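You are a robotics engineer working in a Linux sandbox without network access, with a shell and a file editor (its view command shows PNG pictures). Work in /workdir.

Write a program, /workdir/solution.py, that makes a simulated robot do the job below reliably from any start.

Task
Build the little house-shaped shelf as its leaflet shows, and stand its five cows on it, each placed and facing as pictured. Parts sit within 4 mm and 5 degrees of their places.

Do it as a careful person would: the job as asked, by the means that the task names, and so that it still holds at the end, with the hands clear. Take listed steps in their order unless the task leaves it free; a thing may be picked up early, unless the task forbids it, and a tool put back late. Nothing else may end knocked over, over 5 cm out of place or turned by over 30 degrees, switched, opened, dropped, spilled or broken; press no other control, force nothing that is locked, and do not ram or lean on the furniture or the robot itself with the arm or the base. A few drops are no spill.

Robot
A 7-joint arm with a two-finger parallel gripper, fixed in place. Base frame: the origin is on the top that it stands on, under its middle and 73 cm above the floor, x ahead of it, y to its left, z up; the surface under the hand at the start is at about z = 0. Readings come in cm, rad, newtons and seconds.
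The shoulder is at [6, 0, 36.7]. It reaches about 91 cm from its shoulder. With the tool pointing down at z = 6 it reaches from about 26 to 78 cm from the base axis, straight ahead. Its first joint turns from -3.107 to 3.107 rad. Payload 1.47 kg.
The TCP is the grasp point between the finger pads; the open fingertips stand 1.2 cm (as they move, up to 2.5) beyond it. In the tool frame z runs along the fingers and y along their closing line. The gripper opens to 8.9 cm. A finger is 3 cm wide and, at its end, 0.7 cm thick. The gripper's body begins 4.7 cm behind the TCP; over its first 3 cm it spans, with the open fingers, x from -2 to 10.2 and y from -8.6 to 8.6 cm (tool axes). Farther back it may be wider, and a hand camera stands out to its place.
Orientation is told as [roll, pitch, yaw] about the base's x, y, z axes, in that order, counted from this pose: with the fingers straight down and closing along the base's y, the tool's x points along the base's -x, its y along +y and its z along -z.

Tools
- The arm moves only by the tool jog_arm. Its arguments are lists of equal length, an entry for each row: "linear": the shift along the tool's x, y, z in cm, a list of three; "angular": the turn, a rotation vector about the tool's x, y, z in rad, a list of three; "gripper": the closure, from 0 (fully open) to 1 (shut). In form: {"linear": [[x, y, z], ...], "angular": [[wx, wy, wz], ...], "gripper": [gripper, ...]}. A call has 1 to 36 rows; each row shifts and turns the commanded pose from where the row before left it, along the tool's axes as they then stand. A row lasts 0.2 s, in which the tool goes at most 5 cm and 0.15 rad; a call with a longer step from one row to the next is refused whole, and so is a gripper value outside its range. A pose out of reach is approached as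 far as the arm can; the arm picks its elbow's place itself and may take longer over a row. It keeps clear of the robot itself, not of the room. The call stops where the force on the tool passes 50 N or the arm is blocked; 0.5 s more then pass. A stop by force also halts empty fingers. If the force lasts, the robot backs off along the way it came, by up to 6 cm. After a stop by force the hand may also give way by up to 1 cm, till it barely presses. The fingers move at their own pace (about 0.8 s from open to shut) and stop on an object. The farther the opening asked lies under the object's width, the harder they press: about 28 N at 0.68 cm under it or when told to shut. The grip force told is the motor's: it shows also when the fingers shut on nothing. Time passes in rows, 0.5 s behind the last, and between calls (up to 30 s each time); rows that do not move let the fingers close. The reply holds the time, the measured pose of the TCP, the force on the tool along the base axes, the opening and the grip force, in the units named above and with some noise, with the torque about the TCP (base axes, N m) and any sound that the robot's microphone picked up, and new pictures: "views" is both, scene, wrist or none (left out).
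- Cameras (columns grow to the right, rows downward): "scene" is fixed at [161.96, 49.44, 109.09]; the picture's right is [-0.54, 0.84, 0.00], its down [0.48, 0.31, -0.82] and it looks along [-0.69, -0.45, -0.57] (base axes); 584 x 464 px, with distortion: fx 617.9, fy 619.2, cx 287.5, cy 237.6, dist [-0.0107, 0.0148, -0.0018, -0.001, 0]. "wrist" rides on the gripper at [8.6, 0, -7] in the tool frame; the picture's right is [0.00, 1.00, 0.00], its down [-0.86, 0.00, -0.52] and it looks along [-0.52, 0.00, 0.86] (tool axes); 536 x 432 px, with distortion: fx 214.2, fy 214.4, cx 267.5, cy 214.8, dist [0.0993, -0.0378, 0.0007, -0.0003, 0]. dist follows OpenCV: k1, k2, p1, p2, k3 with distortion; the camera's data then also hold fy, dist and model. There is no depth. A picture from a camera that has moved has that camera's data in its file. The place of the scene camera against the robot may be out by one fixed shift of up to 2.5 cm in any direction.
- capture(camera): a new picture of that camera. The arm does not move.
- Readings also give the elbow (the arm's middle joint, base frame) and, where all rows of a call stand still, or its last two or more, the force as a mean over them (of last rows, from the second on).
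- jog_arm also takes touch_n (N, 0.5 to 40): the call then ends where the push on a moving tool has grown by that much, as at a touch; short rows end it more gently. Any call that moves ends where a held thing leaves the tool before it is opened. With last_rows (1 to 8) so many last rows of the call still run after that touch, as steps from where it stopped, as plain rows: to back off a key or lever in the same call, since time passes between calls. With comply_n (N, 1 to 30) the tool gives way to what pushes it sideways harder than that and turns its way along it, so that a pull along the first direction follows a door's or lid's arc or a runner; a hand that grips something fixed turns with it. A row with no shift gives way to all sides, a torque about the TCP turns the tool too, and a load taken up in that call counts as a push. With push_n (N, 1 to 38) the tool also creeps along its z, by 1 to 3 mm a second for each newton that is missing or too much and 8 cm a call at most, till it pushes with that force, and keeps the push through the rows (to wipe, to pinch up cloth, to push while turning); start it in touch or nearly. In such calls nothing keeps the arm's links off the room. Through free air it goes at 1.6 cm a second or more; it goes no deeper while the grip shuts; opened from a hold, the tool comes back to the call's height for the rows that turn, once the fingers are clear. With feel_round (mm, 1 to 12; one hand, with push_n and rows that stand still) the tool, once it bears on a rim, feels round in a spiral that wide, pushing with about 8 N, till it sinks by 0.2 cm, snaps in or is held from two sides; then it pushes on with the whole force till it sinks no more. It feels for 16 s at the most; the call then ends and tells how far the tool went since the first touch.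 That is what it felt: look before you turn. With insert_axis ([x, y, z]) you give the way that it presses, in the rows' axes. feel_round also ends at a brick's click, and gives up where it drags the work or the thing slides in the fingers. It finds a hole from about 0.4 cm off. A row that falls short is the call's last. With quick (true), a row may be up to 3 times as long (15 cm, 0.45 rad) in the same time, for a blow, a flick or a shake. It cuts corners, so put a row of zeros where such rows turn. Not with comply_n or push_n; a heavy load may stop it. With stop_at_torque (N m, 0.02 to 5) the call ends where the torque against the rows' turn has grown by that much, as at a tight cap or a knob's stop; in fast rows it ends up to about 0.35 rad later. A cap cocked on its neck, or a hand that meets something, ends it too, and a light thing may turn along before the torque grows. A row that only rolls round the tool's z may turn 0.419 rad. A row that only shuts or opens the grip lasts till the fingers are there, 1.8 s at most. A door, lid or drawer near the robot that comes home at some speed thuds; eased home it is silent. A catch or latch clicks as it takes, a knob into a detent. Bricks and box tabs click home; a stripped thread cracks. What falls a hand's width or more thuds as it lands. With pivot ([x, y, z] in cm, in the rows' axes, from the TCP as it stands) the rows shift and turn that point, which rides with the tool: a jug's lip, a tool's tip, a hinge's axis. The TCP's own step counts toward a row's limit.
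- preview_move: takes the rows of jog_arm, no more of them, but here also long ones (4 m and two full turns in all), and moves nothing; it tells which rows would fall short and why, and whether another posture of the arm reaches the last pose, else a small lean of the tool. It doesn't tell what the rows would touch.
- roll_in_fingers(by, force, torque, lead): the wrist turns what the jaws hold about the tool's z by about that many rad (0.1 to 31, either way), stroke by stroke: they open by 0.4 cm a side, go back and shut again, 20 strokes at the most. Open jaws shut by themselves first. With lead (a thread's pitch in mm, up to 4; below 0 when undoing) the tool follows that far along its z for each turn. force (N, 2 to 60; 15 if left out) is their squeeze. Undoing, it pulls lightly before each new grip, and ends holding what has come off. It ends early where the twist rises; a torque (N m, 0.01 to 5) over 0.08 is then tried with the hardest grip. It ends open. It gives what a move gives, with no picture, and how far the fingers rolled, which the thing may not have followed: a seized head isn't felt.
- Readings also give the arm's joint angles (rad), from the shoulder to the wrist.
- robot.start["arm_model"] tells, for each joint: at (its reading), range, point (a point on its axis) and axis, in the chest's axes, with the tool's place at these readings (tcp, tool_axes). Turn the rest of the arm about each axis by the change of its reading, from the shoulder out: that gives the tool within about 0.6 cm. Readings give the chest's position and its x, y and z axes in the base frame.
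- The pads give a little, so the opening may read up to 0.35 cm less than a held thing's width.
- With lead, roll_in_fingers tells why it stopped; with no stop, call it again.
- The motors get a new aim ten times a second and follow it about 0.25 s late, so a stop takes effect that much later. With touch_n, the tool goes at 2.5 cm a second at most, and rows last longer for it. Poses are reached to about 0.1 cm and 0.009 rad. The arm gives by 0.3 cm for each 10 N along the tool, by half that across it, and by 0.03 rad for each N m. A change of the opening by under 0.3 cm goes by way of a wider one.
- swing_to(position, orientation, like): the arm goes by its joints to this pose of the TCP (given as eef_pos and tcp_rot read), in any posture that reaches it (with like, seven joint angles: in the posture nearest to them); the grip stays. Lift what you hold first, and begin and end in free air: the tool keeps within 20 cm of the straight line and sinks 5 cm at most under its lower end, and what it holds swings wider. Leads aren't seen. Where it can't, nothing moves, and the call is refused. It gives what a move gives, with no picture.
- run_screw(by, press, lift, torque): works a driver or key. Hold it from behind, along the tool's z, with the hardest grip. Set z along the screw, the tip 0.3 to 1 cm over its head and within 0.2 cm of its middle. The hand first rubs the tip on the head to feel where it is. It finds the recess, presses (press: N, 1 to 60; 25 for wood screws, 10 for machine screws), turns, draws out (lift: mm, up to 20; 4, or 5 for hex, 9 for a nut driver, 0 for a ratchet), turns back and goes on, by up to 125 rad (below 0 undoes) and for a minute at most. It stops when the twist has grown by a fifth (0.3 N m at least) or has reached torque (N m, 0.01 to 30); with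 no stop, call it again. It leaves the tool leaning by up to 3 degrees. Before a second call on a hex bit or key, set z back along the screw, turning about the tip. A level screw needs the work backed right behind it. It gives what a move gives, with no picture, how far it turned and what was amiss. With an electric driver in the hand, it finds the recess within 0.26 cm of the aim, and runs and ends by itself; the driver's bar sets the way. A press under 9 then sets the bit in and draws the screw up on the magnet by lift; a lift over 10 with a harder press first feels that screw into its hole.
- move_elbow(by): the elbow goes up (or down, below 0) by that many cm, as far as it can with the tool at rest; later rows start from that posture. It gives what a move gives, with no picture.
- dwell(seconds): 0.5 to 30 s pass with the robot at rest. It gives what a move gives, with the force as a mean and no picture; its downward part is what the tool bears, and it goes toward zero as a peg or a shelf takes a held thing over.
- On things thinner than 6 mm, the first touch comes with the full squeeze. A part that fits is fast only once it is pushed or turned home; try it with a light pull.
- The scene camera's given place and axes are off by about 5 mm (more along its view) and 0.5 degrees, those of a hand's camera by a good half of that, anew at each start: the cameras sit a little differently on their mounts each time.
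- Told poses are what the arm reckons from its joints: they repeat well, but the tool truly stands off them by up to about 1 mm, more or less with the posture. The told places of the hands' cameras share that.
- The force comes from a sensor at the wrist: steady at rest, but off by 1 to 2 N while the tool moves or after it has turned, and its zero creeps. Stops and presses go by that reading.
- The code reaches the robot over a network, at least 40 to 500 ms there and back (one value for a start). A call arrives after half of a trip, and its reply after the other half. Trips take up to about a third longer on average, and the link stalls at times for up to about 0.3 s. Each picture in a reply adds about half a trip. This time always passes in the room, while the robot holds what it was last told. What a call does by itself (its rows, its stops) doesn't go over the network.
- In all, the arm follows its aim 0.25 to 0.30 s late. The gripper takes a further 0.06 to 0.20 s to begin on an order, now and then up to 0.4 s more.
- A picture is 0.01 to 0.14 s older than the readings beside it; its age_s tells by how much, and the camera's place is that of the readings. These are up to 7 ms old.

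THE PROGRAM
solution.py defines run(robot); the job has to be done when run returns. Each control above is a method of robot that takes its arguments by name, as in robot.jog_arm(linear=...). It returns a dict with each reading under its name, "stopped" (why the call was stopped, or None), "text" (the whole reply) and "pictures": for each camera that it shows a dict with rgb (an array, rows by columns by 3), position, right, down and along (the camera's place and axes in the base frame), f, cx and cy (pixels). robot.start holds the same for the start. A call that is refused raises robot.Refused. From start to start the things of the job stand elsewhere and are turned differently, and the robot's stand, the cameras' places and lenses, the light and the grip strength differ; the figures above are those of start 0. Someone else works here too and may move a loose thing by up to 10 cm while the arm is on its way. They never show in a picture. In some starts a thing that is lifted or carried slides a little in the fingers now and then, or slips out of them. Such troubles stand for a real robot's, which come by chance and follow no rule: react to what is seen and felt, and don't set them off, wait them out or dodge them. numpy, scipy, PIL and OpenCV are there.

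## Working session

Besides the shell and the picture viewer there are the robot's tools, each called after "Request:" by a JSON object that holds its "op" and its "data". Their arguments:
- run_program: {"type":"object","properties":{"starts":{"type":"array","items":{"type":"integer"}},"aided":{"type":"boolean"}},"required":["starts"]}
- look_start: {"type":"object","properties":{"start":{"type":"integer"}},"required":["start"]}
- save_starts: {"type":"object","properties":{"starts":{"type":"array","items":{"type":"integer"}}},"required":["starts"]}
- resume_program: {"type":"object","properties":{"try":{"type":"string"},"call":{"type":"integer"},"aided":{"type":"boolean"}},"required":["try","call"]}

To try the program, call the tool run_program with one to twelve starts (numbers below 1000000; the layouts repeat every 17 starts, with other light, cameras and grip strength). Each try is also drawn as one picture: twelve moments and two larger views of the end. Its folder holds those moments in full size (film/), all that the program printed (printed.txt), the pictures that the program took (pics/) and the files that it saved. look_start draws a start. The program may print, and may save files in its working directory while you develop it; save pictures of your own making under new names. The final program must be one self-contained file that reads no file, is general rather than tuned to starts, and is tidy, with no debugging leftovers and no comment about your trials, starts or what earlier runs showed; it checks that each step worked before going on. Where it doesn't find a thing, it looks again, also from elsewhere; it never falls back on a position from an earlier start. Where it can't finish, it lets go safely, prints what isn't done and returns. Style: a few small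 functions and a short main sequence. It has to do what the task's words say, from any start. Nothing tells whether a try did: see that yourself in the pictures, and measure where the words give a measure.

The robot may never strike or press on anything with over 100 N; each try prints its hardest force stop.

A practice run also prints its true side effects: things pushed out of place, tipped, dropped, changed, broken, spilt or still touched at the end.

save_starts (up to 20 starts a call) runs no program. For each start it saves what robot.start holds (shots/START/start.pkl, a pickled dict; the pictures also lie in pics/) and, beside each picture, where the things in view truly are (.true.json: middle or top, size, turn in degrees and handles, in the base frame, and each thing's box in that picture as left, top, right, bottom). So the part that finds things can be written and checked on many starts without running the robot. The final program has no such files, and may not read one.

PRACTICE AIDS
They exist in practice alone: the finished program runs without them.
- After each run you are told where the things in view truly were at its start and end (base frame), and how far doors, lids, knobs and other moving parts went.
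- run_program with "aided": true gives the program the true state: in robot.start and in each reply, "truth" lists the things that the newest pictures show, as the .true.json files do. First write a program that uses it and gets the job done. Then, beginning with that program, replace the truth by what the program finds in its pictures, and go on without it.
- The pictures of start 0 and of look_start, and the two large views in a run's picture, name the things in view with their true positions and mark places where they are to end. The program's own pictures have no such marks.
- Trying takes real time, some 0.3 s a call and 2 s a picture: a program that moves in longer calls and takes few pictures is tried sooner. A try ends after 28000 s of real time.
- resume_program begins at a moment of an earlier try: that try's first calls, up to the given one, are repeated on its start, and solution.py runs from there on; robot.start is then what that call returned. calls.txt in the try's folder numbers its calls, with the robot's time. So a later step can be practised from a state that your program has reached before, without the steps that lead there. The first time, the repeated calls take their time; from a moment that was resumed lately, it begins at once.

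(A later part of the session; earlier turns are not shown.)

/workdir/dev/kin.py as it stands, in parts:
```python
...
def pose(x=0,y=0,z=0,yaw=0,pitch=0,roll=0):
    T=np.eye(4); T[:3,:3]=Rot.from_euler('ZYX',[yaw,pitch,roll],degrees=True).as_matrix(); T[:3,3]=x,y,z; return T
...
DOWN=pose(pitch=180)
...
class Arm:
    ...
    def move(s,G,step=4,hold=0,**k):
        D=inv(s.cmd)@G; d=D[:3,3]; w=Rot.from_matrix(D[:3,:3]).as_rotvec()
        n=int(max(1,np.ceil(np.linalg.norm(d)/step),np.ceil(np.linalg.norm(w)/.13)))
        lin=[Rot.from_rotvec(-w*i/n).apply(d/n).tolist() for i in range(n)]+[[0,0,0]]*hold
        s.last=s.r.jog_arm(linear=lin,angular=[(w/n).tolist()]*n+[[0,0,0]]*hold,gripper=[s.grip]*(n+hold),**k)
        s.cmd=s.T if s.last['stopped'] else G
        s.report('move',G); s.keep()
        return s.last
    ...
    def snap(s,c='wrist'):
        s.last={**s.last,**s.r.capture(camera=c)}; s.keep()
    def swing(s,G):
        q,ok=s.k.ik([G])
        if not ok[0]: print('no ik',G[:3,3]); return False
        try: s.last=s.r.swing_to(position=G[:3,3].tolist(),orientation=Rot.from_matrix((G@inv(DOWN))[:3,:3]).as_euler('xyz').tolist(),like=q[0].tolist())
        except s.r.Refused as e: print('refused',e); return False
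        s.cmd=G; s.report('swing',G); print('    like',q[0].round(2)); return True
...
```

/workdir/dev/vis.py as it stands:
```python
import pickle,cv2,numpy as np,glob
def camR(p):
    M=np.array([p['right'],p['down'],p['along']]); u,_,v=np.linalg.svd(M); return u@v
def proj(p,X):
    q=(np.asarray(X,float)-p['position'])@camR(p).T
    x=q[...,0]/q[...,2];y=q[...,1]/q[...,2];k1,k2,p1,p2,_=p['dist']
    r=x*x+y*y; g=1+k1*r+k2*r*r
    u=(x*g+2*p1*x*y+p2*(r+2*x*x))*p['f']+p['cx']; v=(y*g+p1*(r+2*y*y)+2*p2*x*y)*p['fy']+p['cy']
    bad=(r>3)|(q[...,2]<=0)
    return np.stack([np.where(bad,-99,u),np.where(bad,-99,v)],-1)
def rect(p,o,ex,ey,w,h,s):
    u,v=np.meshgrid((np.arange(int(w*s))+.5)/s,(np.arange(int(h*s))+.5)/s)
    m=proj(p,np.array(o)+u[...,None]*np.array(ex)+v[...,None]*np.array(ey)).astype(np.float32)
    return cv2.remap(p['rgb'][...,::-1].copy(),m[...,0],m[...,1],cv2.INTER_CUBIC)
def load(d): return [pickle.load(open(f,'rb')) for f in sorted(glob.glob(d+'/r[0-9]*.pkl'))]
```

View /workdir/v/a.png

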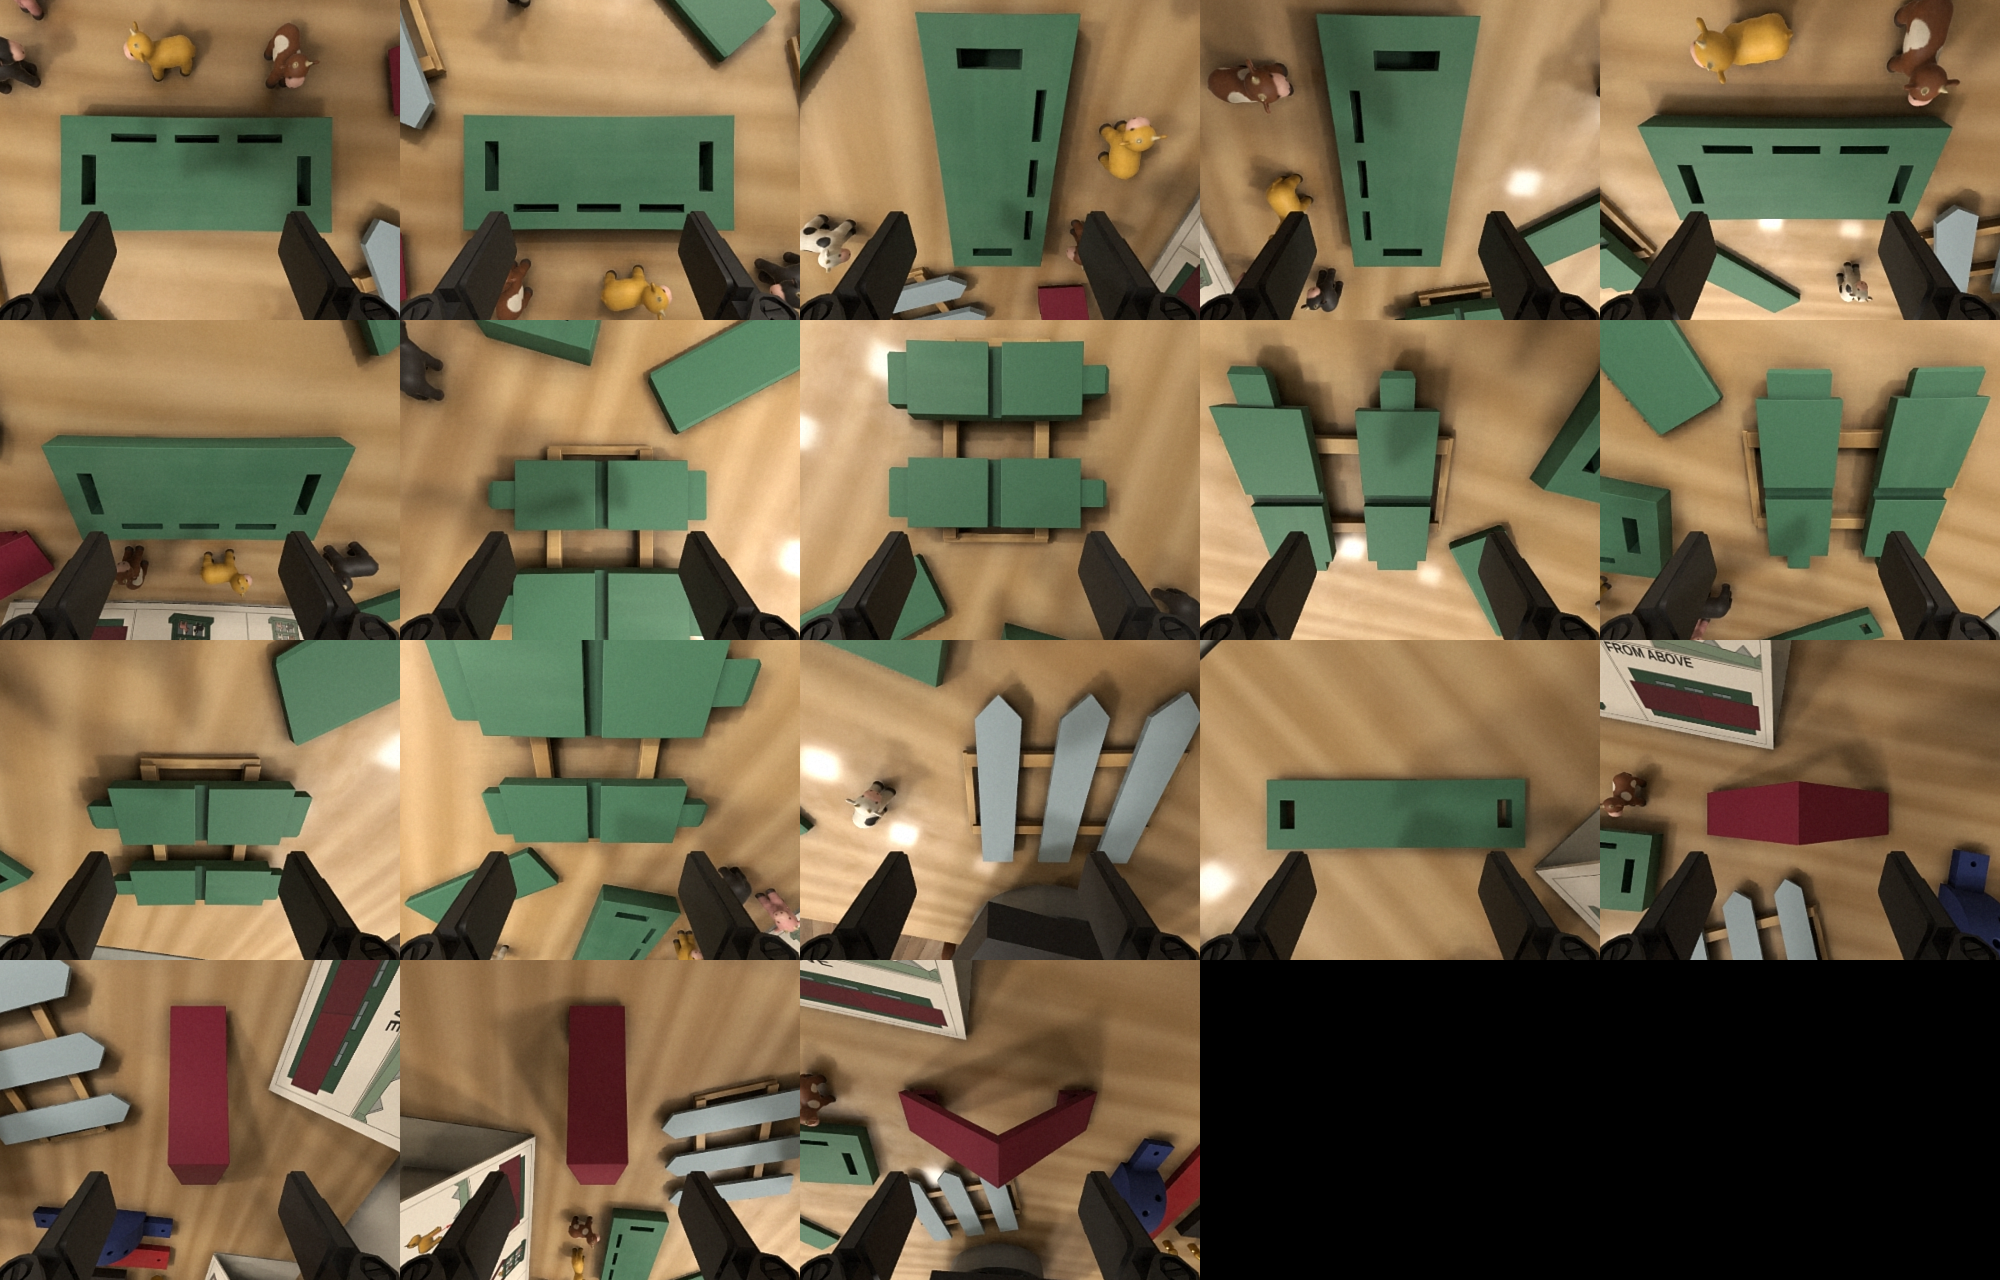

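```bash
cd /workdir; cat > dev/meas.py <<'E'
import sys; sys.path.insert(0,'dev')
from vis import *
from kin import *
from scipy.ndimage import map_coordinates
from scipy.optimize import least_squares
def corrected(p,c):
    p=dict(p); R=camR(p); p['position']=p['position']+R.T@c[:3]; R=(R.T@Rot.from_rotvec(c[3:6]).as_matrix()).T
    p['right'],p['down'],p['along']=R; return p
def ap(T,X): return np.asarray(X)@T[:3,:3].T+T[:3,3]
def rectedges(x0,x1,y0,y1,z): 
    c=[(x0,y0,z),(x1,y0,z),(x1,y1,z),(x0,y1,z)]; return [(c[i],c[(i+1)%4]) for i in range(4)]
def fit(pics,model,x0,free,n=7):
    names=list(x0); x=dict(x0)
    def pts(x,p):
        E=np.array(model(x),float); t=np.linspace(.2,.8,n)[None,:,None]
        X=(E[:,:1]*(1-t)+E[:,1:]*t); D=X+.01*(E[:,1:]-E[:,:1])
        T=pose(x['x'],x['y'],x['z'],x['yaw']); q=corrected(p,np.array([x['c%d'%i] for i in range(6)]))
        u=proj(q,ap(T,X.reshape(-1,3))); d=proj(q,ap(T,D.reshape(-1,3)))-u; d/=np.linalg.norm(d,axis=1)[:,None]+1e-12
        return u,d[:,::-1]*[1,-1]
    for w in (4,3,2,1.5,1.5):
        obs=[]
        for p in pics:
            u,nr=pts(x,p); s=np.arange(-w-.5,w+.51,.1); S=u[:,None]+s[None,:,None]*nr[:,None]
            v=np.stack([map_coordinates(p['rgb'][...,c].astype(float),[S[...,1],S[...,0]],order=3) for c in range(3)],-1)
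            g=np.linalg.norm(v[:,10:]-v[:,:-10],axis=2); k=g.argmax(1); ok=(g.max(1)>12)&(k>0)&(k<g.shape[1]-1)
            obs.append((u+nr*s[k+5][:,None],nr,ok))
        def res(v):
            y={**x,**dict(zip(free,v))}
            return np.concatenate([((pts(y,p)[0]-o)*nr).sum(1)[ok] for p,(o,nr,ok) in zip(pics,obs)])
        r=least_squares(res,[x[k] for k in free],loss='cauchy',f_scale=w/5); x.update(zip(free,r.x))
    print({k:round(float(x[k]),3) for k in free},len(r.fun),np.median(np.abs(r.fun)))
    return x
if __name__=='__main__':
    P=[r['pictures']['wrist'] for r in load('runs/006_start0')]
    def plinth(x):
        E=rectedges(-x['L'],x['L'],-x['W'],x['W'],2.2)
        for s in (-1,1): E+=rectedges(s*x['mx']-x['mw']/2,s*x['mx']+x['mw']/2,x['my']-x['ml']/2,x['my']+x['ml']/2,2.2)
        for s in (-1,0,1): E+=rectedges(s*x['sx']-x['sl']/2,s*x['sx']+x['sl']/2,x['sy']-x['sw']/2,x['sy']+x['sw']/2,2.2)
        return E
    x0=dict(x=35,y=-32.1,z=0,yaw=-176,L=11,W=4.7,mx=8.9,mw=1.15,my=-.55,ml=4.1,sx=5.2,sl=3.7,sy=2.9,sw=.7,**{'c%d'%i:0 for i in range(6)})
    x=fit(P[:6],plinth,x0,['x','y','yaw']+['c%d'%i for i in range(6)])
    x=fit(P[:6],plinth,x,[k for k in x0 if k!='z'])
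    x=fit(P[:6],plinth,x,list(x0))
    c=np.array([x['c%d'%i] for i in range(6)]); np.save('dev/c0.npy',c)
    def view(i,T,z,w,h,s=50):
        im=rect(corrected(P[i],c),ap(T,[-w/2,h/2,z+x['z']]),T[:3,0],-T[:3,1],w,h,s)
        for k in range(int(w)): im[::5,k*s]=(255,255,0) if k!=w/2 else (0,0,255)
        for k in range(int(h)): im[k*s,::5]=(255,255,0) if k!=h/2 else (0,0,255)
        return im
    S=pose(56.4,-22.6,0,-72)
    cv2.imwrite('v/a.png',np.hstack([np.vstack([view(6,S,2.4,22,8,45),view(7,S,2.4,22,8,45),view(10,S,2.4,22,8,45)]),np.vstack([view(12,pose(16.3,-21.3,0,-67),1.6,22,8,45),view(13,pose(65.2,-46.3,0,46),1,22,8,45),view(6,pose(41.1,-13.5,0,135),1,22,8,45)])]))
E
python3 dev/meas.py
```

```text
{'x': 35.094, 'y': -32.068, 'yaw': -176.43, 'c0': 0.094, 'c1': 0.148, 'c2': -0.088, 'c3': -0.001, 'c4': 0.004, 'c5': 0.004} 993 0.20371554404405517
{'x': 35.088, 'y': -32.03, 'yaw': -176.345, 'L': 10.814, 'W': 4.601, 'mx': 8.663, 'mw': 1.068, 'my': -0.508, 'ml': 4.015, 'sx': 5.119, 'sl': 3.621, 'sy': 2.899, 'sw': 0.662, 'c0': 0.086, 'c1': 0.164, 'c2': 0.237, 'c3': -0.0, 'c4': 0.005, 'c5': 0.003} 1008 0.10468292497287554
{'x': 35.097, 'y': -32.028, 'z': 0.117, 'yaw': -176.324, 'L': 11.95, 'W': 5.085, 'mx': 9.574, 'mw': 1.18, 'my': -0.562, 'ml': 4.44, 'sx': 5.657, 'sl': 4.002, 'sy': 3.203, 'sw': 0.732, 'c0': 0.096, 'c1': 0.182, 'c2': -1.742, 'c3': -0.0, 'c4': 0.005, 'c5': 0.002} 1008 0.10416101420216096
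```

View /workdir/v/a.png

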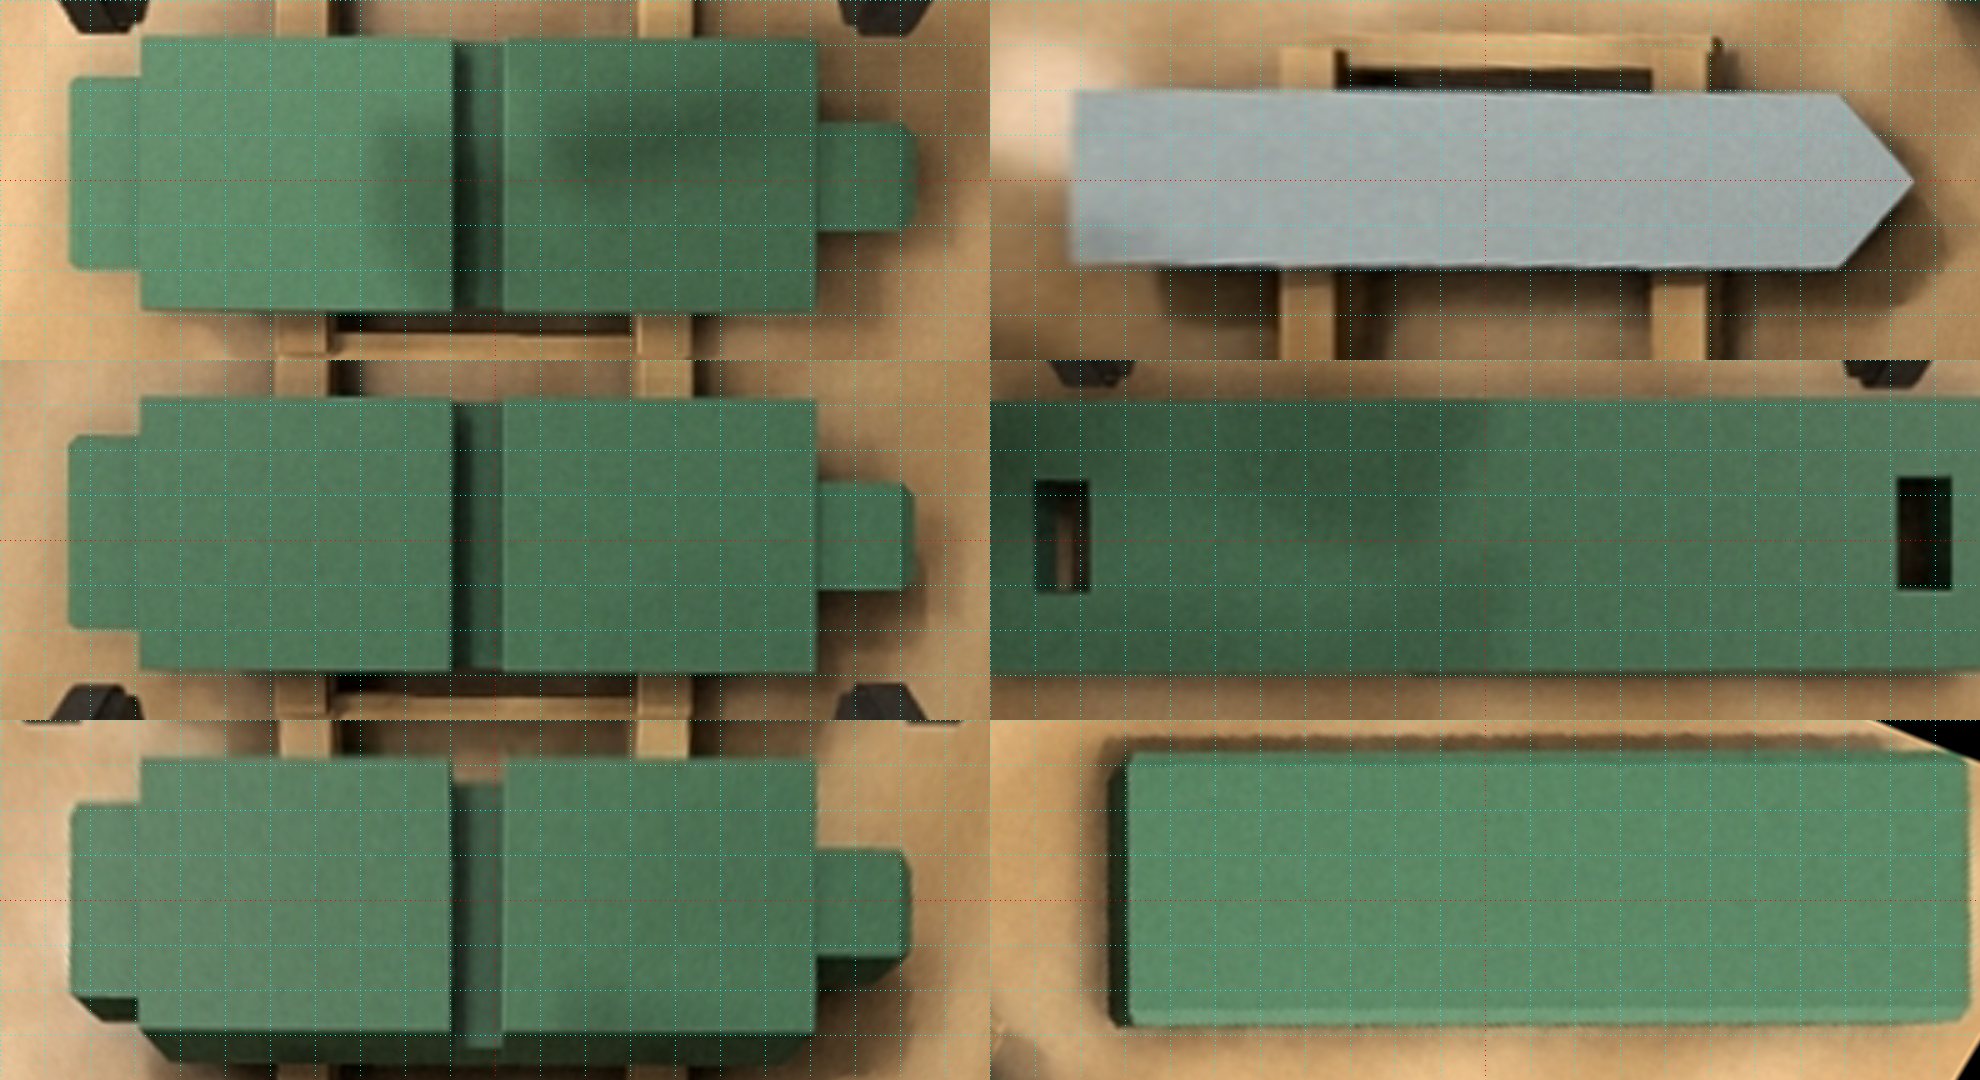

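```bash
cd /workdir; cat > dev/meas2.py <<'E'
from meas import *
P=[r['pictures']['wrist'] for r in load('runs/006_start0')]
def plinth(x):
    E=rectedges(-x['L'],x['L'],-x['W'],x['W'],2.2)
    for s in (-1,1): E+=rectedges(s*x['mx']-x['mw']/2,s*x['mx']+x['mw']/2,x['my']-x['ml']/2,x['my']+x['ml']/2,2.2)
    for s in (-1,0,1): E+=rectedges(s*x['sx']-x['sl']/2,s*x['sx']+x['sl']/2,x['sy']-x['sw']/2,x['sy']+x['sw']/2,2.2)
    return E
x0=dict(x=35,y=-32.1,z=0,yaw=-176,L=11,W=4.7,mx=8.8,mw=1.1,my=-.5,ml=4.1,sx=5.2,sl=3.7,sy=2.95,sw=.7,**{'c%d'%i:0 for i in range(6)})
x=fit(P[:6],plinth,x0,['x','y','yaw']+['c%d'%i for i in range(6)])
x=fit(P[:6],plinth,x,[k for k in x0 if k not in('mx',)])
C={k:v for k,v in x.items() if k[0] in 'cz'}
c=np.array([x['c%d'%i] for i in range(6)]); np.save('dev/c0.npy',c)
def side(x):
    E=rectedges(x['a'],x['g0'],-x['W'],x['W'],x['h'])+rectedges(x['g1'],x['b'],-x['W'],x['W'],x['h'])
    e=rectedges(x['t0'],x['a'],-x['w0'],x['w0'],x['h0']); E+=[e[0],e[2]]
    e=rectedges(x['b'],x['t1'],-x['w1'],x['w1'],x['h1']); E+=[e[0],e[2]]
    E+=[((x['t0'],-1.5,x['h0']-.12),(x['t0'],1.5,x['h0']-.12)),((x['t1'],-.8,x['h1']-.3),(x['t1'],.8,x['h1']-.3))]
    E+=[((x['g0'],s*x['W'],x['hg']),(x['g1'],s*x['W'],x['hg'])) for s in (-1,1)]
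    return E
s0=dict(x=56.4,y=-22.6,yaw=-72,a=-7.25,b=6.65,g0=-.8,g1=.25,W=2.8,h=2.4,t0=-8.8,t1=8.8,w0=2,w1=1.1,h0=2.2,h1=2.2,hg=1.8)
s=fit(P[6:12],side,{**s0,**C},['x','y','yaw'])
s=fit(P[6:12],side,s,[k for k in s0 if k!='t0'])
def top(x):
    E=rectedges(-x['L'],x['L'],-x['W'],x['W'],1)
    for s in (-1,1): E+=rectedges(s*x['mx']-x['mw']/2,s*x['mx']+x['mw']/2,x['my']-x['ml']/2,x['my']+x['ml']/2,1)
    return E
t0=dict(x=65.2,y=-46.3,yaw=46,L=10.4,W=2.8,mx=8.8,mw=1.1,ml=2.3,my=0)
t=fit(P[13:14],top,{**t0,**C},list(t0))
def view(i,T,z,w,h,s=45):
    im=rect(corrected(P[i],c),ap(T,[-w/2,h/2,z]),T[:3,0],-T[:3,1],w,h,s)
    im=(255*(im/255)**.6).astype(np.uint8)
    for k in range(int(w)): im[::5,k*s]=(255,255,0) if k!=w/2 else (0,0,255)
    for k in range(int(h)): im[k*s,::5]=(255,255,0) if k!=h/2 else (0,0,255)
    return im
S=pose(s['x'],s['y'],x['z'],s['yaw'])
cv2.imwrite('v/a.png',np.hstack([np.vstack([view(11,S,2.2,22,8),view(12,pose(16.3,-21.3,0,-67),1.6,22,8)]),view(17,pose(7.1,-43.2,6,-170,roll=90),-2.8,26,16)]))
E
python3 dev/meas2.py
```

```text
{'x': 35.088, 'y': -32.022, 'yaw': -176.363, 'c0': 0.088, 'c1': 0.17, 'c2': -0.062, 'c3': 0.0, 'c4': 0.005, 'c5': 0.003} 1008 0.19844564664524117
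{'x': 35.089, 'y': -32.031, 'z': 0.02, 'yaw': -176.333, 'L': 10.985, 'W': 4.674, 'mw': 1.085, 'my': -0.516, 'ml': 4.081, 'sx': 5.2, 'sl': 3.678, 'sy': 2.944, 'sw': 0.673, 'c0': 0.086, 'c1': 0.166, 'c2': -0.064, 'c3': -0.0, 'c4': 0.005, 'c5': 0.003} 1008 0.10406818061952633
{'x': 56.482, 'y': -22.49, 'yaw': -72.304} 616 0.20220821224730018
{'x': 56.492, 'y': -22.515, 'yaw': -72.299, 'a': -7.184, 'b': 6.551, 'g0': -0.841, 'g1': 0.214, 'W': 2.79, 'h': 2.425, 't1': 8.814, 'w0': 2.003, 'w1': 1.105, 'h0': 2.206, 'h1': 2.265, 'hg': 1.825} 631 0.1936818508211911
{'x': 65.238, 'y': -46.103, 'yaw': 46.201, 'L': 10.364, 'W': 2.789, 'mx': 8.793, 'mw': 1.141, 'ml': 2.321, 'my': -0.012} 82 0.09670629315590366
```

View /workdir/v/a.png

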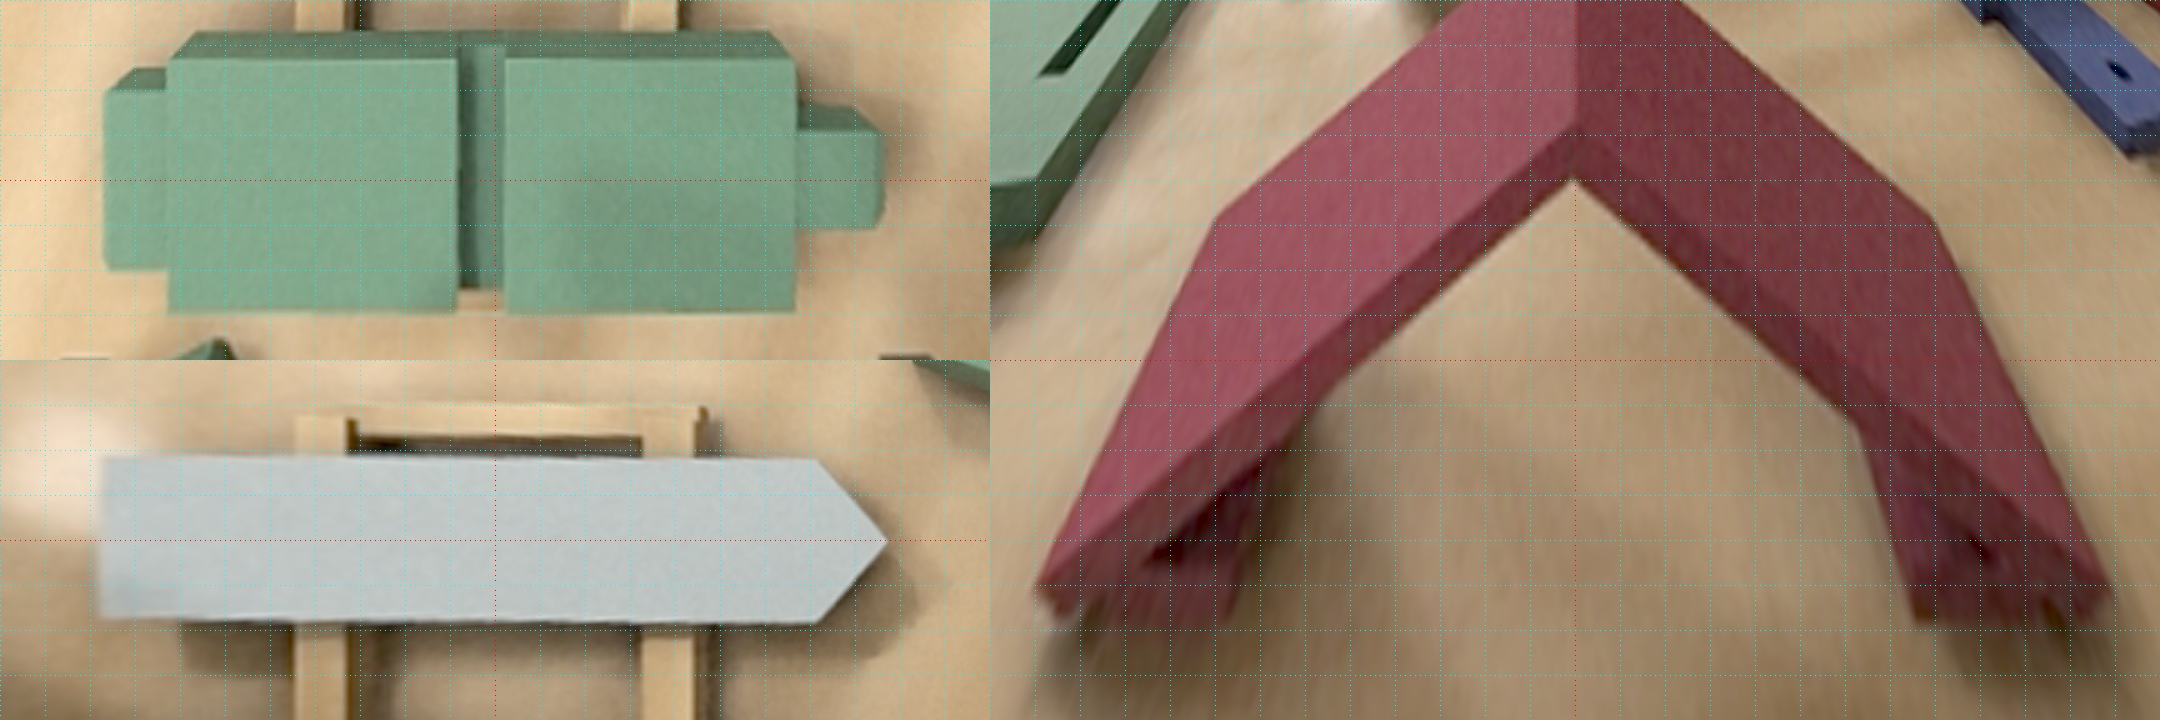

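```bash
cd /workdir
cat > dev/e3.py <<'E'
def run(robot):
    a=Arm(robot)
    tr={t['name']:t for t in robot.start['truth']}
    c=tr['green plinth']['centre']; az=np.degrees(np.arctan2(c[1],c[0]-6))
    G=a.T; G[2,3]=40; a.move(G)
    for d in (-45,-15,15,45):
        a.swing(pose(6,yaw=az+d)@pose(42,0,41,yaw=180,pitch=26)@DOWN); a.snap()
    for n,t in tr.items():
        if 'little' in n:
            c=np.array(t['centre']); az=np.degrees(np.arctan2(c[1],c[0]-6)); r=np.hypot(c[0]-6,c[1])
            G=pose(6,yaw=az)@pose(np.clip(r-5,28,70),0,30,yaw=180,pitch=np.clip(r-25,0,25))@DOWN
            if a.swing(G):
                a.move(pose(z=-14)@G,hold=1,views='wrist'); a.move(G)
E
cat dev/kin.py dev/e3.py > solution.py
```

```text
(no output)
```

Request:
{"op": "run_program", "data": {"starts": [1,4,7], "aided": true}}

```text
start 1: the program ran to its end; ended at 46 s after 24 calls; force stops 0; side effects: none; picture: runs/007_start1/film.png
truly, at the start (base frame, cm): green plinth middle [35.3, -31.2, 1.1], turned 178.0 degrees; grooved side board middle [62.3, -15.1, 1.7], turned 101.0 degrees; grooved side board middle [53.5, -16.8, 1.7], turned 101.0 degrees; pointed back slat middle [13.4, -26.2, 1.3], turned 159.0 degrees; pointed back slat middle [7.1, -23.8, 1.3], turned 159.0 degrees; pointed back slat middle [0.9, -21.4, 1.3], turned 159.0 degrees; sliding shelf board middle [33.7, -10.2, 0.5], turned 146.0 degrees; slotted top board middle [67.3, -35.2, 0.5], turned 163.0 degrees; gable roof middle [8.7, -45.4, 5.6], turned -179.0 degrees; little black cow middle [51.5, -39.6, 2.4], turned 62.0 degrees; little pink cow middle [60.2, -46.5, 2.4], turned -165.0 degrees; little brown cow middle [40.1, -22.3, 2.4], turned 7.0 degrees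; little white cow middle [35.7, -44.7, 2.4], turned 109.0 degrees; little yellow cow middle [44.3, -43.5, 2.4], turned 170.0 degrees; cow shelf leaflet middle [35.1, -60.3, 13.3], turned -179.0 degrees; pine batten frame middle [7.2, -23.5, 0.5], turned 159.0 degrees
truly, at the end (base frame, cm): green plinth middle [35.3, -31.2, 1.1], turned 178.0 degrees; grooved side board middle [62.3, -15.1, 1.7], turned 101.0 degrees; grooved side board middle [53.5, -16.8, 1.7], turned 101.0 degrees; pointed back slat middle [13.4, -26.2, 1.3], turned 159.0 degrees; pointed back slat middle [7.1, -23.8, 1.3], turned 159.0 degrees; pointed back slat middle [0.9, -21.4, 1.3], turned 159.0 degrees; sliding shelf board middle [33.7, -10.2, 0.5], turned 146.0 degrees; slotted top board middle [67.3, -35.2, 0.5], turned 163.0 degrees; gable roof middle [8.7, -45.4, 5.6], turned -179.0 degrees; little black cow middle [51.5, -39.6, 2.4], turned 62.0 degrees; little pink cow middle [60.2, -46.5, 2.4], turned -165.0 degrees; little brown cow middle [40.1, -22.3, 2.4], turned 7.0 degrees; little white cow middle [35.7, -44.7, 2.4], turned 109.0 degrees; little yellow cow middle [44.3, -43.5, 2.4], turned 170.0 degrees; cow shelf leaflet middle [35.1, -60.3, 13.3], turned -179.0 degrees; pine batten frame middle [57.9, -15.8, 0.5], turned -169.0 degrees
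 [0.05 0.15 0.07] [-0.001  0.004  0.004] None [2.1, -0.5, -0.8] 8.88 14.9 [-0.6   0.06 -0.12  2.22  0.01  0.43 -0.01]
    like [-0.72  0.06  0.    2.22  0.    0.42 -0.  ]
move [ 47.73 -36.32  16.  ] err [ 0.06 -0.01  0.04] [0.    0.003 0.005] None [2.1, -0.6, -1.0] 8.88 17.7 [-0.7   0.37 -0.01  2.3   0.02  0.04 -0.02]
move [ 47.73 -36.32  30.  ] err [-0.03  0.05 -0.01] [-0.001  0.004  0.004] None [2.1, -0.5, -0.7] 8.88 19.5 [-0.68  0.06 -0.04  2.22  0.    0.43 -0.01]
swing [ 56.41 -43.24  30.  ] err [ 0.02 -0.01 -0.03] [ 0.001  0.004 -0.002] None [2.1, -0.5, -0.9] 8.88 21.3 [-0.67  0.4  -0.04  1.75  0.02  0.56 -0.01]
    like [-0.71  0.4   0.    1.76  0.    0.55 -0.  ]
move [ 56.41 -43.24  16.  ] err [0.03 0.   0.02] [ 0.     0.003 -0.003] None [2.2, -0.9, -0.7] 8.88 23.3 [-0.68  0.64 -0.03  1.83  0.04  0.24 -0.03]
move [ 56.41 -43.24  30.  ] err [-0.02  0.06 -0.02] [-0.001  0.003 -0.002] None [2.0, -0.2, -1.1] 8.88 25.1 [-0.66  0.4  -0.06  1.75  0.03  0.55 -0.02]
swing [ 35.92 -19.56  30.  ] err [0.03 0.04 0.  ] [-0.001 -0.005  0.   ] None [2.0, -0.7, -0.9] 8.88 27.3 [-0.56 -0.56 -0.01  2.72 -0.01  0.7   0.01]
    like [-0.58 -0.56 -0.    2.72  0.    0.7  -0.  ]
move [ 35.92 -19.56  16.  ] err [-0.01  0.01  0.02] [ 0.001 -0.002 -0.002] None [2.0, -0.6, -1.0] 8.88 29.3 [-0.55 -0.13 -0.03  2.88 -0.01  0.11  0.  ]
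move [ 35.92 -19.56  30.  ] err [-0.04 -0.01 -0.05] [-0.001 -0.005  0.   ] None [2.1, -0.9, -1.2] 8.88 31.1 [-0.55 -0.56 -0.03  2.72 -0.02  0.7   0.02]
swing [ 32.93 -40.54  30.  ] err [0.09 0.09 0.03] [-0.001 -0.001  0.003] None [1.8, -0.6, -0.9] 8.88 33.5 [-0.96 -0.15 -0.03  2.46 -0.01  0.39  0.  ]
    like [-0.98 -0.15 -0.    2.46  0.    0.4  -0.  ]
move [ 32.93 -40.54  16.  ] err [0.04 0.01 0.  ] [-0.001 -0.001  0.006] None [2.0, -0.6, -1.0] 8.88 36.2 [-0.98  0.22  0.    2.54  0.08 -0.06 -0.07]
move [ 32.93 -40.54  30.  ] err [ 0.05 -0.03 -0.05] [-0.001 -0.001  0.006] None [2.4, -1.1, -0.9] 8.88 38.9 [-0.92 -0.15 -0.07  2.46 -0.02  0.39  0.01]
swing [ 41.   -39.75  30.  ] err [-0.05 -0.03  0.  ] [-0.001 -0.002  0.001] None [2.0, -0.5, -1.0] 8.88 40.9 [-0.83 -0.01 -0.02  2.31  0.    0.41 -0.01]
    like [-0.85 -0.01  0.    2.31  0.    0.41 -0.  ]
move [ 41.   -39.75  16.  ] err [ 0.   -0.03  0.  ] [-0.001 -0.002  0.001] None [1.9, -0.5, -0.8] 8.88 43.7 [-0.84  0.32 -0.    2.39  0.05  0.   -0.05]
move [ 41.   -39.75  30.  ] err [-0.04  0.06  0.02] [-0.001 -0.002  0.001] None [2.2, -0.4, -0.6] 8.88 45.7 [-0.79 -0.02 -0.06  2.31  0.    0.41 -0.  ]

start 4: the program ran to its end; ended at 39 s after 24 calls; force stops 0; side effects: none; picture: runs/007_start4/film.png
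truly, at the start (base frame, cm): green plinth middle [49.0, -25.3, 1.1], turned -178.0 degrees; grooved side board middle [81.9, -17.7, 1.7], turned 84.0 degrees; grooved side board middle [73.0, -16.8, 1.7], turned 84.0 degrees; pointed back slat middle [31.1, -24.4, 1.3], turned 174.0 degrees; pointed back slat middle [24.4, -23.7, 1.3], turned 174.0 degrees; pointed back slat middle [17.7, -23.1, 1.3], turned 174.0 degrees; sliding shelf board middle [42.1, -5.7, 0.5], turned 31.0 degrees; slotted top board middle [78.0, -34.3, 0.5], turned 177.0 degrees; gable roof middle [18.9, -48.6, 5.6], turned 90.0 degrees; little black cow middle [45.7, -34.8, 2.4], turned 91.0 degrees; little pink cow middle [64.1, -36.5, 2.4], turned 94.0 degrees; little brown cow middle [59.1, -13.2, 2.4], turned -13.0 degrees; little white cow middle [55.2, -37.6, 2.4], turned 91.0 degrees; little yellow cow middle [39.1, -37.4, 2.4], turned -174.0 degrees; starred arch middle [-1.0, -26.0, 3.2], turned -90.0 degrees; pine batten frame middle [24.4, -23.4, 0.5], turned 174.0 degrees
truly, at the end (base frame, cm): green plinth middle [49.0, -25.3, 1.1], turned -178.0 degrees; grooved side board middle [81.9, -17.7, 1.7], turned 84.0 degrees; grooved side board middle [73.0, -16.8, 1.7], turned 84.0 degrees; pointed back slat middle [31.1, -24.4, 1.3], turned 174.0 degrees; pointed back slat middle [24.4, -23.7, 1.3], turned 174.0 degrees; pointed back slat middle [17.7, -23.1, 1.3], turned 174.0 degrees; sliding shelf board middle [42.1, -5.7, 0.5], turned 31.0 degrees; slotted top board middle [78.0, -34.3, 0.5], turned 177.0 degrees; gable roof middle [18.9, -48.6, 5.6], turned 90.0 degrees; little black cow middle [45.7, -34.8, 2.4], turned 91.0 degrees; little pink cow middle [64.1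, -36.5, 2.4], turned 94.0 degrees; little brown cow middle [59.1, -13.2, 2.4], turned -13.0 degrees; little white cow middle [55.2, -37.6, 2.4], turned 91.0 degrees; little yellow cow middle [39.1, -37.4, 2.4], turned -174.0 degrees; pine batten frame middle [24.4, -23.4, 0.5], turned 174.0 degrees; cow shelf leaflet middle [55.7, -52.0, 13.3], turned -179.0 degrees
5] [0.005 0.003 0.002] None [-1.4, -1.1, -0.7] 8.87 12.3 [-0.68 -0.18 -0.04  2.48 -0.01  0.4   0.  ]
    like [-0.72 -0.18  0.    2.49 -0.    0.4   0.  ]
move [ 41.94 -31.5   16.  ] err [-0.05  0.03  0.02] [-0.002 -0.     0.001] None [-1.4, -1.4, -0.2] 8.87 14.0 [-0.7   0.2  -0.01  2.58  0.05 -0.07 -0.05]
move [ 41.94 -31.5   30.  ] err [0.02 0.02 0.08] [-0.002 -0.     0.001] None [-1.0, -1.5, -0.4] 8.87 15.7 [-0.64 -0.18 -0.08  2.49 -0.04  0.39  0.02]
swing [ 59.87 -33.84  30.  ] err [ 0.01 -0.02  0.01] [-0.002  0.002  0.001] None [-1.8, -1.6, -0.3] 8.87 17.3 [-0.54  0.31 -0.02  1.88  0.01  0.51 -0.  ]
    like [-0.56  0.31 -0.    1.88 -0.    0.51  0.  ]
move [ 59.87 -33.84  16.  ] err [-0.08  0.05 -0.06] [-0.002 -0.    -0.001] None [-1.7, -1.5, -0.2] 8.87 19.0 [-0.55  0.56 -0.02  1.96  0.02  0.18 -0.02]
move [ 59.87 -33.84  30.  ] err [0.02 0.02 0.04] [-0.003 -0.002 -0.001] None [-1.6, -1.1, -0.4] 8.87 20.7 [-0.53  0.31 -0.03  1.89  0.02  0.5  -0.01]
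swing [ 54.25 -11.99  30.  ] err [ 0.06 -0.11 -0.02] [-0.    -0.002 -0.002] None [-1.4, -1.1, -0.3] 8.87 23.0 [-0.34 -0.11  0.1   2.42  0.02  0.4  -0.01]
    like [-0.24 -0.12  0.    2.42 -0.    0.4   0.  ]
move [ 54.25 -11.99  16.  ] err [-0.01 -0.01 -0.01] [-0.002 -0.001 -0.003] None [-1.6, -1.3, -0.6] 8.87 25.6 [-0.23  0.24 -0.01  2.51 -0.   -0.05  0.01]
move [ 54.25 -11.99  30.  ] err [0.   0.   0.05] [-0.002 -0.001 -0.003] None [-1.5, -1.2, -0.4] 8.87 27.2 [-0.22 -0.12 -0.03  2.42 -0.01  0.4   0.01]
swing [ 51.23 -34.56  30.  ] err [0.09 0.08 0.04] [-0.     0.004  0.001] None [-1.4, -1.2, -0.9] 8.87 29.4 [-0.62  0.11 -0.03  2.16  0.    0.44  0.  ]
    like [-0.65  0.11  0.    2.16 -0.    0.44  0.  ]
move [ 51.23 -34.56  16.  ] err [-0.06 -0.02  0.  ] [-0.     0.004  0.001] None [-1.3, -1.2, -0.4] 8.87 32.1 [-0.63  0.41 -0.02  2.23  0.03  0.07 -0.02]
move [ 51.23 -34.56  30.  ] err [-0.08  0.04  0.05] [-0.     0.004  0.001] None [-1.4, -0.9, -0.6] 8.87 33.7 [-0.61  0.11 -0.05  2.16  0.    0.44 -0.  ]
swing [ 35.79 -33.66  30.  ] err [-0.05  0.03 -0.04] [ 0.003  0.    -0.001] None [-1.1, -1.4, -0.7] 8.87 35.1 [-0.82 -0.28 -0.02  2.58 -0.01  0.4   0.01]
    like [-0.85 -0.28  0.    2.58 -0.    0.4   0.  ]
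move [ 35.79 -33.66  16.  ] err [-0.03  0.05  0.02] [ 0.002  0.002 -0.   ] None [-1.3, -1.1, -0.1] 8.87 36.8 [-0.84  0.13  0.    2.67  0.03 -0.1  -0.02]
move [ 35.79 -33.66  30.  ] err [-0.02  0.04  0.04] [ 0.001  0.001 -0.   ] None [-1.3, -1.3, -0.7] 8.87 38.5 [-0.81 -0.28 -0.03  2.58 -0.02  0.41  0.02]

start 7: the program ran to its end; ended at 37 s after 24 calls; force stops 0; side effects: none; picture: runs/007_start7/film.png
truly, at the start (base frame, cm): green plinth middle [28.6, -31.0, 1.1], turned -94.0 degrees; grooved side board middle [26.6, -4.1, 1.7], turned 174.0 degrees; grooved side board middle [25.7, -13.1, 1.7], turned 174.0 degrees; pointed back slat middle [28.4, -49.5, 1.3], turned -106.0 degrees; pointed back slat middle [26.5, -56.0, 1.3], turned -106.0 degrees; pointed back slat middle [24.6, -62.4, 1.3], turned -106.0 degrees; sliding shelf board middle [12.7, -32.0, 0.5], turned 74.0 degrees; slotted top board middle [42.3, -6.0, 0.5], turned -94.0 degrees; gable roof middle [42.6, -60.5, 5.6], turned -89.0 degrees; little black cow middle [40.4, -32.4, 2.4], turned 36.0 degrees; little pink cow middle [40.1, -20.7, 2.4], turned 8.0 degrees; little brown cow middle [54.2, -55.2, 2.4], turned 57.0 degrees; little white cow middle [50.7, 0.5, 2.4], turned -62.0 degrees; little yellow cow middle [21.8, 8.4, 2.4], turned -170.0 degrees; pine batten frame middle [26.2, -55.9, 0.5], turned -106.0 degrees; cow shelf leaflet middle [58.1, -29.1, 13.3], turned -90.0 degrees
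truly, at the end (base frame, cm): green plinth middle [28.6, -31.0, 1.1], turned -94.0 degrees; grooved side board middle [26.6, -4.1, 1.7], turned 174.0 degrees; grooved side board middle [25.7, -13.1, 1.7], turned 174.0 degrees; pointed back slat middle [28.4, -49.5, 1.3], turned -106.0 degrees; pointed back slat middle [26.5, -56.0, 1.3], turned -106.0 degrees; pointed back slat middle [24.6, -62.4, 1.3], turned -106.0 degrees; sliding shelf board middle [12.7, -32.0, 0.5], turned 74.0 degrees; slotted top board middle [42.3, -6.0, 0.5], turned -94.0 degrees; gable roof middle [42.6, -60.5, 5.6], turned -89.0 degrees; little black cow middle [40.4, -32.4, 2.4], turned 36.0 degrees; little pink cow middle [40.1, -20.7, 2.4], turned 8.0 degrees; little brown cow middle [54.2, -55.2, 2.4], turned 57.0 degrees; little white cow middle [50.7, 0.5, 2.4], turned -62.0 degrees; little yellow cow middle [21.8, 8.4, 2.4], turned -170.0 degrees; shipping label middle [26.3, 33.3, 7.5], turned -90.0 degrees; label feeder middle [30.1, 33.3, 3.8], turned -90.0 degrees
36.76 -28.97  30.  ] err [-0.02  0.01  0.12] [0.002 0.002 0.001] None [0.4, 1.6, -4.1] 8.88 12.2 [-0.74 -0.36 -0.02  2.62 -0.01  0.49  0.01]
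    like [-0.76 -0.36 -0.    2.63 -0.    0.49 -0.  ]
move [ 36.76 -28.97  16.  ] err [-0.    0.02 -0.07] [0.    0.003 0.   ] None [0.4, 1.6, -4.0] 8.88 14.6 [-0.73  0.06 -0.02  2.74  0.02 -0.04 -0.02]
move [ 36.76 -28.97  30.  ] err [-0.02  0.06  0.01] [-0.001  0.002  0.   ] None [0.8, 1.6, -4.1] 8.88 16.1 [-0.72 -0.36 -0.04  2.63 -0.03  0.49  0.02]
swing [ 35.83 -18.11  30.  ] err [-0.05  0.05 -0.04] [-0.004 -0.003 -0.005] None [0.4, 1.5, -4.4] 8.88 17.2 [-0.55 -0.59  0.01  2.74  0.    0.73  0.  ]
    like [-0.55 -0.58 -0.    2.73 -0.    0.73 -0.  ]
move [ 35.83 -18.11  16.  ] err [-0.08 -0.    0.  ] [-0.001  0.     0.003] None [0.6, 1.4, -4.3] 8.88 18.9 [-0.55 -0.15 -0.    2.9  -0.    0.14 -0.  ]
move [ 35.83 -18.11  30.  ] err [-0.02  0.08 -0.02] [-0.002 -0.001  0.004] None [0.8, 1.2, -4.2] 8.88 20.4 [-0.54 -0.59 -0.01  2.73 -0.01  0.73  0.  ]
swing [ 50.91 -51.43  30.  ] err [0.02 0.03 0.  ] [ 0.003 -0.002 -0.002] None [0.4, 1.6, -4.1] 8.88 23.2 [-0.83  0.46 -0.03  1.66  0.03  0.58 -0.02]
    like [-0.85  0.46 -0.    1.66 -0.    0.58 -0.  ]
move [ 50.91 -51.43  16.  ] err [ 0.01  0.02 -0.04] [ 0.003 -0.002 -0.002] None [0.4, 1.7, -3.8] 8.88 24.9 [-0.83  0.69 -0.02  1.74  0.05  0.28 -0.03]
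move [ 50.91 -51.43  30.  ] err [ 0.03  0.   -0.12] [ 0.005 -0.001 -0.002] None [0.5, 1.7, -4.0] 8.88 27.1 [-0.81  0.47 -0.05  1.66  0.04  0.58 -0.02]
swing [45.7   0.44 30.  ] err [-0.02  0.04 -0.09] [-0.002  0.006 -0.001] None [0.6, 1.3, -4.5] 8.88 29.3 [ 0.01 -0.43  0.    2.66  0.    0.57  0.  ]
    like [ 0.01 -0.44 -0.    2.67 -0.    0.57 -0.  ]
move [45.7   0.44 16.  ] err [ 0.01  0.01 -0.09] [-0.     0.002 -0.003] None [0.6, 1.4, -4.6] 8.88 30.9 [ 0.   -0.    0.    2.79 -0.    0.01  0.  ]
move [45.7   0.44 30.  ] err [-0.07  0.02 -0.04] [ 0.    -0.    -0.003] None [0.6, 1.4, -4.7] 8.88 32.4 [ 0.01 -0.44  0.    2.67  0.    0.57  0.  ]
swing [30.72 13.14 30.  ] err [ 0.02  0.02 -0.04] [ 0.003 -0.006  0.002] None [0.8, 1.1, -4.8] 8.88 33.9 [ 0.48 -0.66  0.01  2.7   0.01  1.1  -0.01]
    like [ 0.49 -0.66 -0.    2.69 -0.    1.11 -0.  ]
move [30.72 13.14 16.  ] err [-0.03 -0.04 -0.05] [-0.001  0.002 -0.   ] None [1.0, 1.0, -4.8] 8.88 35.6 [ 0.47 -0.3   0.02  2.91  0.02  0.53 -0.01]
move [30.72 13.14 30.  ] err [-0.05 -0.04 -0.05] [ 0.001 -0.002 -0.   ] None [0.9, 0.9, -4.9] 8.88 37.1 [ 0.46 -0.66  0.02  2.7   0.02  1.1  -0.02]
```

```bash
cd /workdir; ls -l --time-style=full-iso runs; grep -e 'no ik' -e refused runs/*/printed.txt | grep -v 006_
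```

```text
total 28
drwxr-xr-x 4 agent agent 4096 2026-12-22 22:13:43.923984119 +0000 002_start7
drwxr-xr-x 4 agent agent 4096 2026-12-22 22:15:17.531987013 +0000 003_start7
drwxr-xr-x 4 agent agent 4096 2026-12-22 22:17:40.179991424 +0000 004_start5
drwxr-xr-x 4 agent agent 4096 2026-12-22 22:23:17.148001842 +0000 006_start0
drwxr-xr-x 4 agent agent 4096 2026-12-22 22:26:44.112008242 +0000 007_start1
drwxr-xr-x 4 agent agent 4096 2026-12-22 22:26:41.436008159 +0000 007_start4
drwxr-xr-x 4 agent agent 4096 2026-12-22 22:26:42.848008202 +0000 007_start7
```

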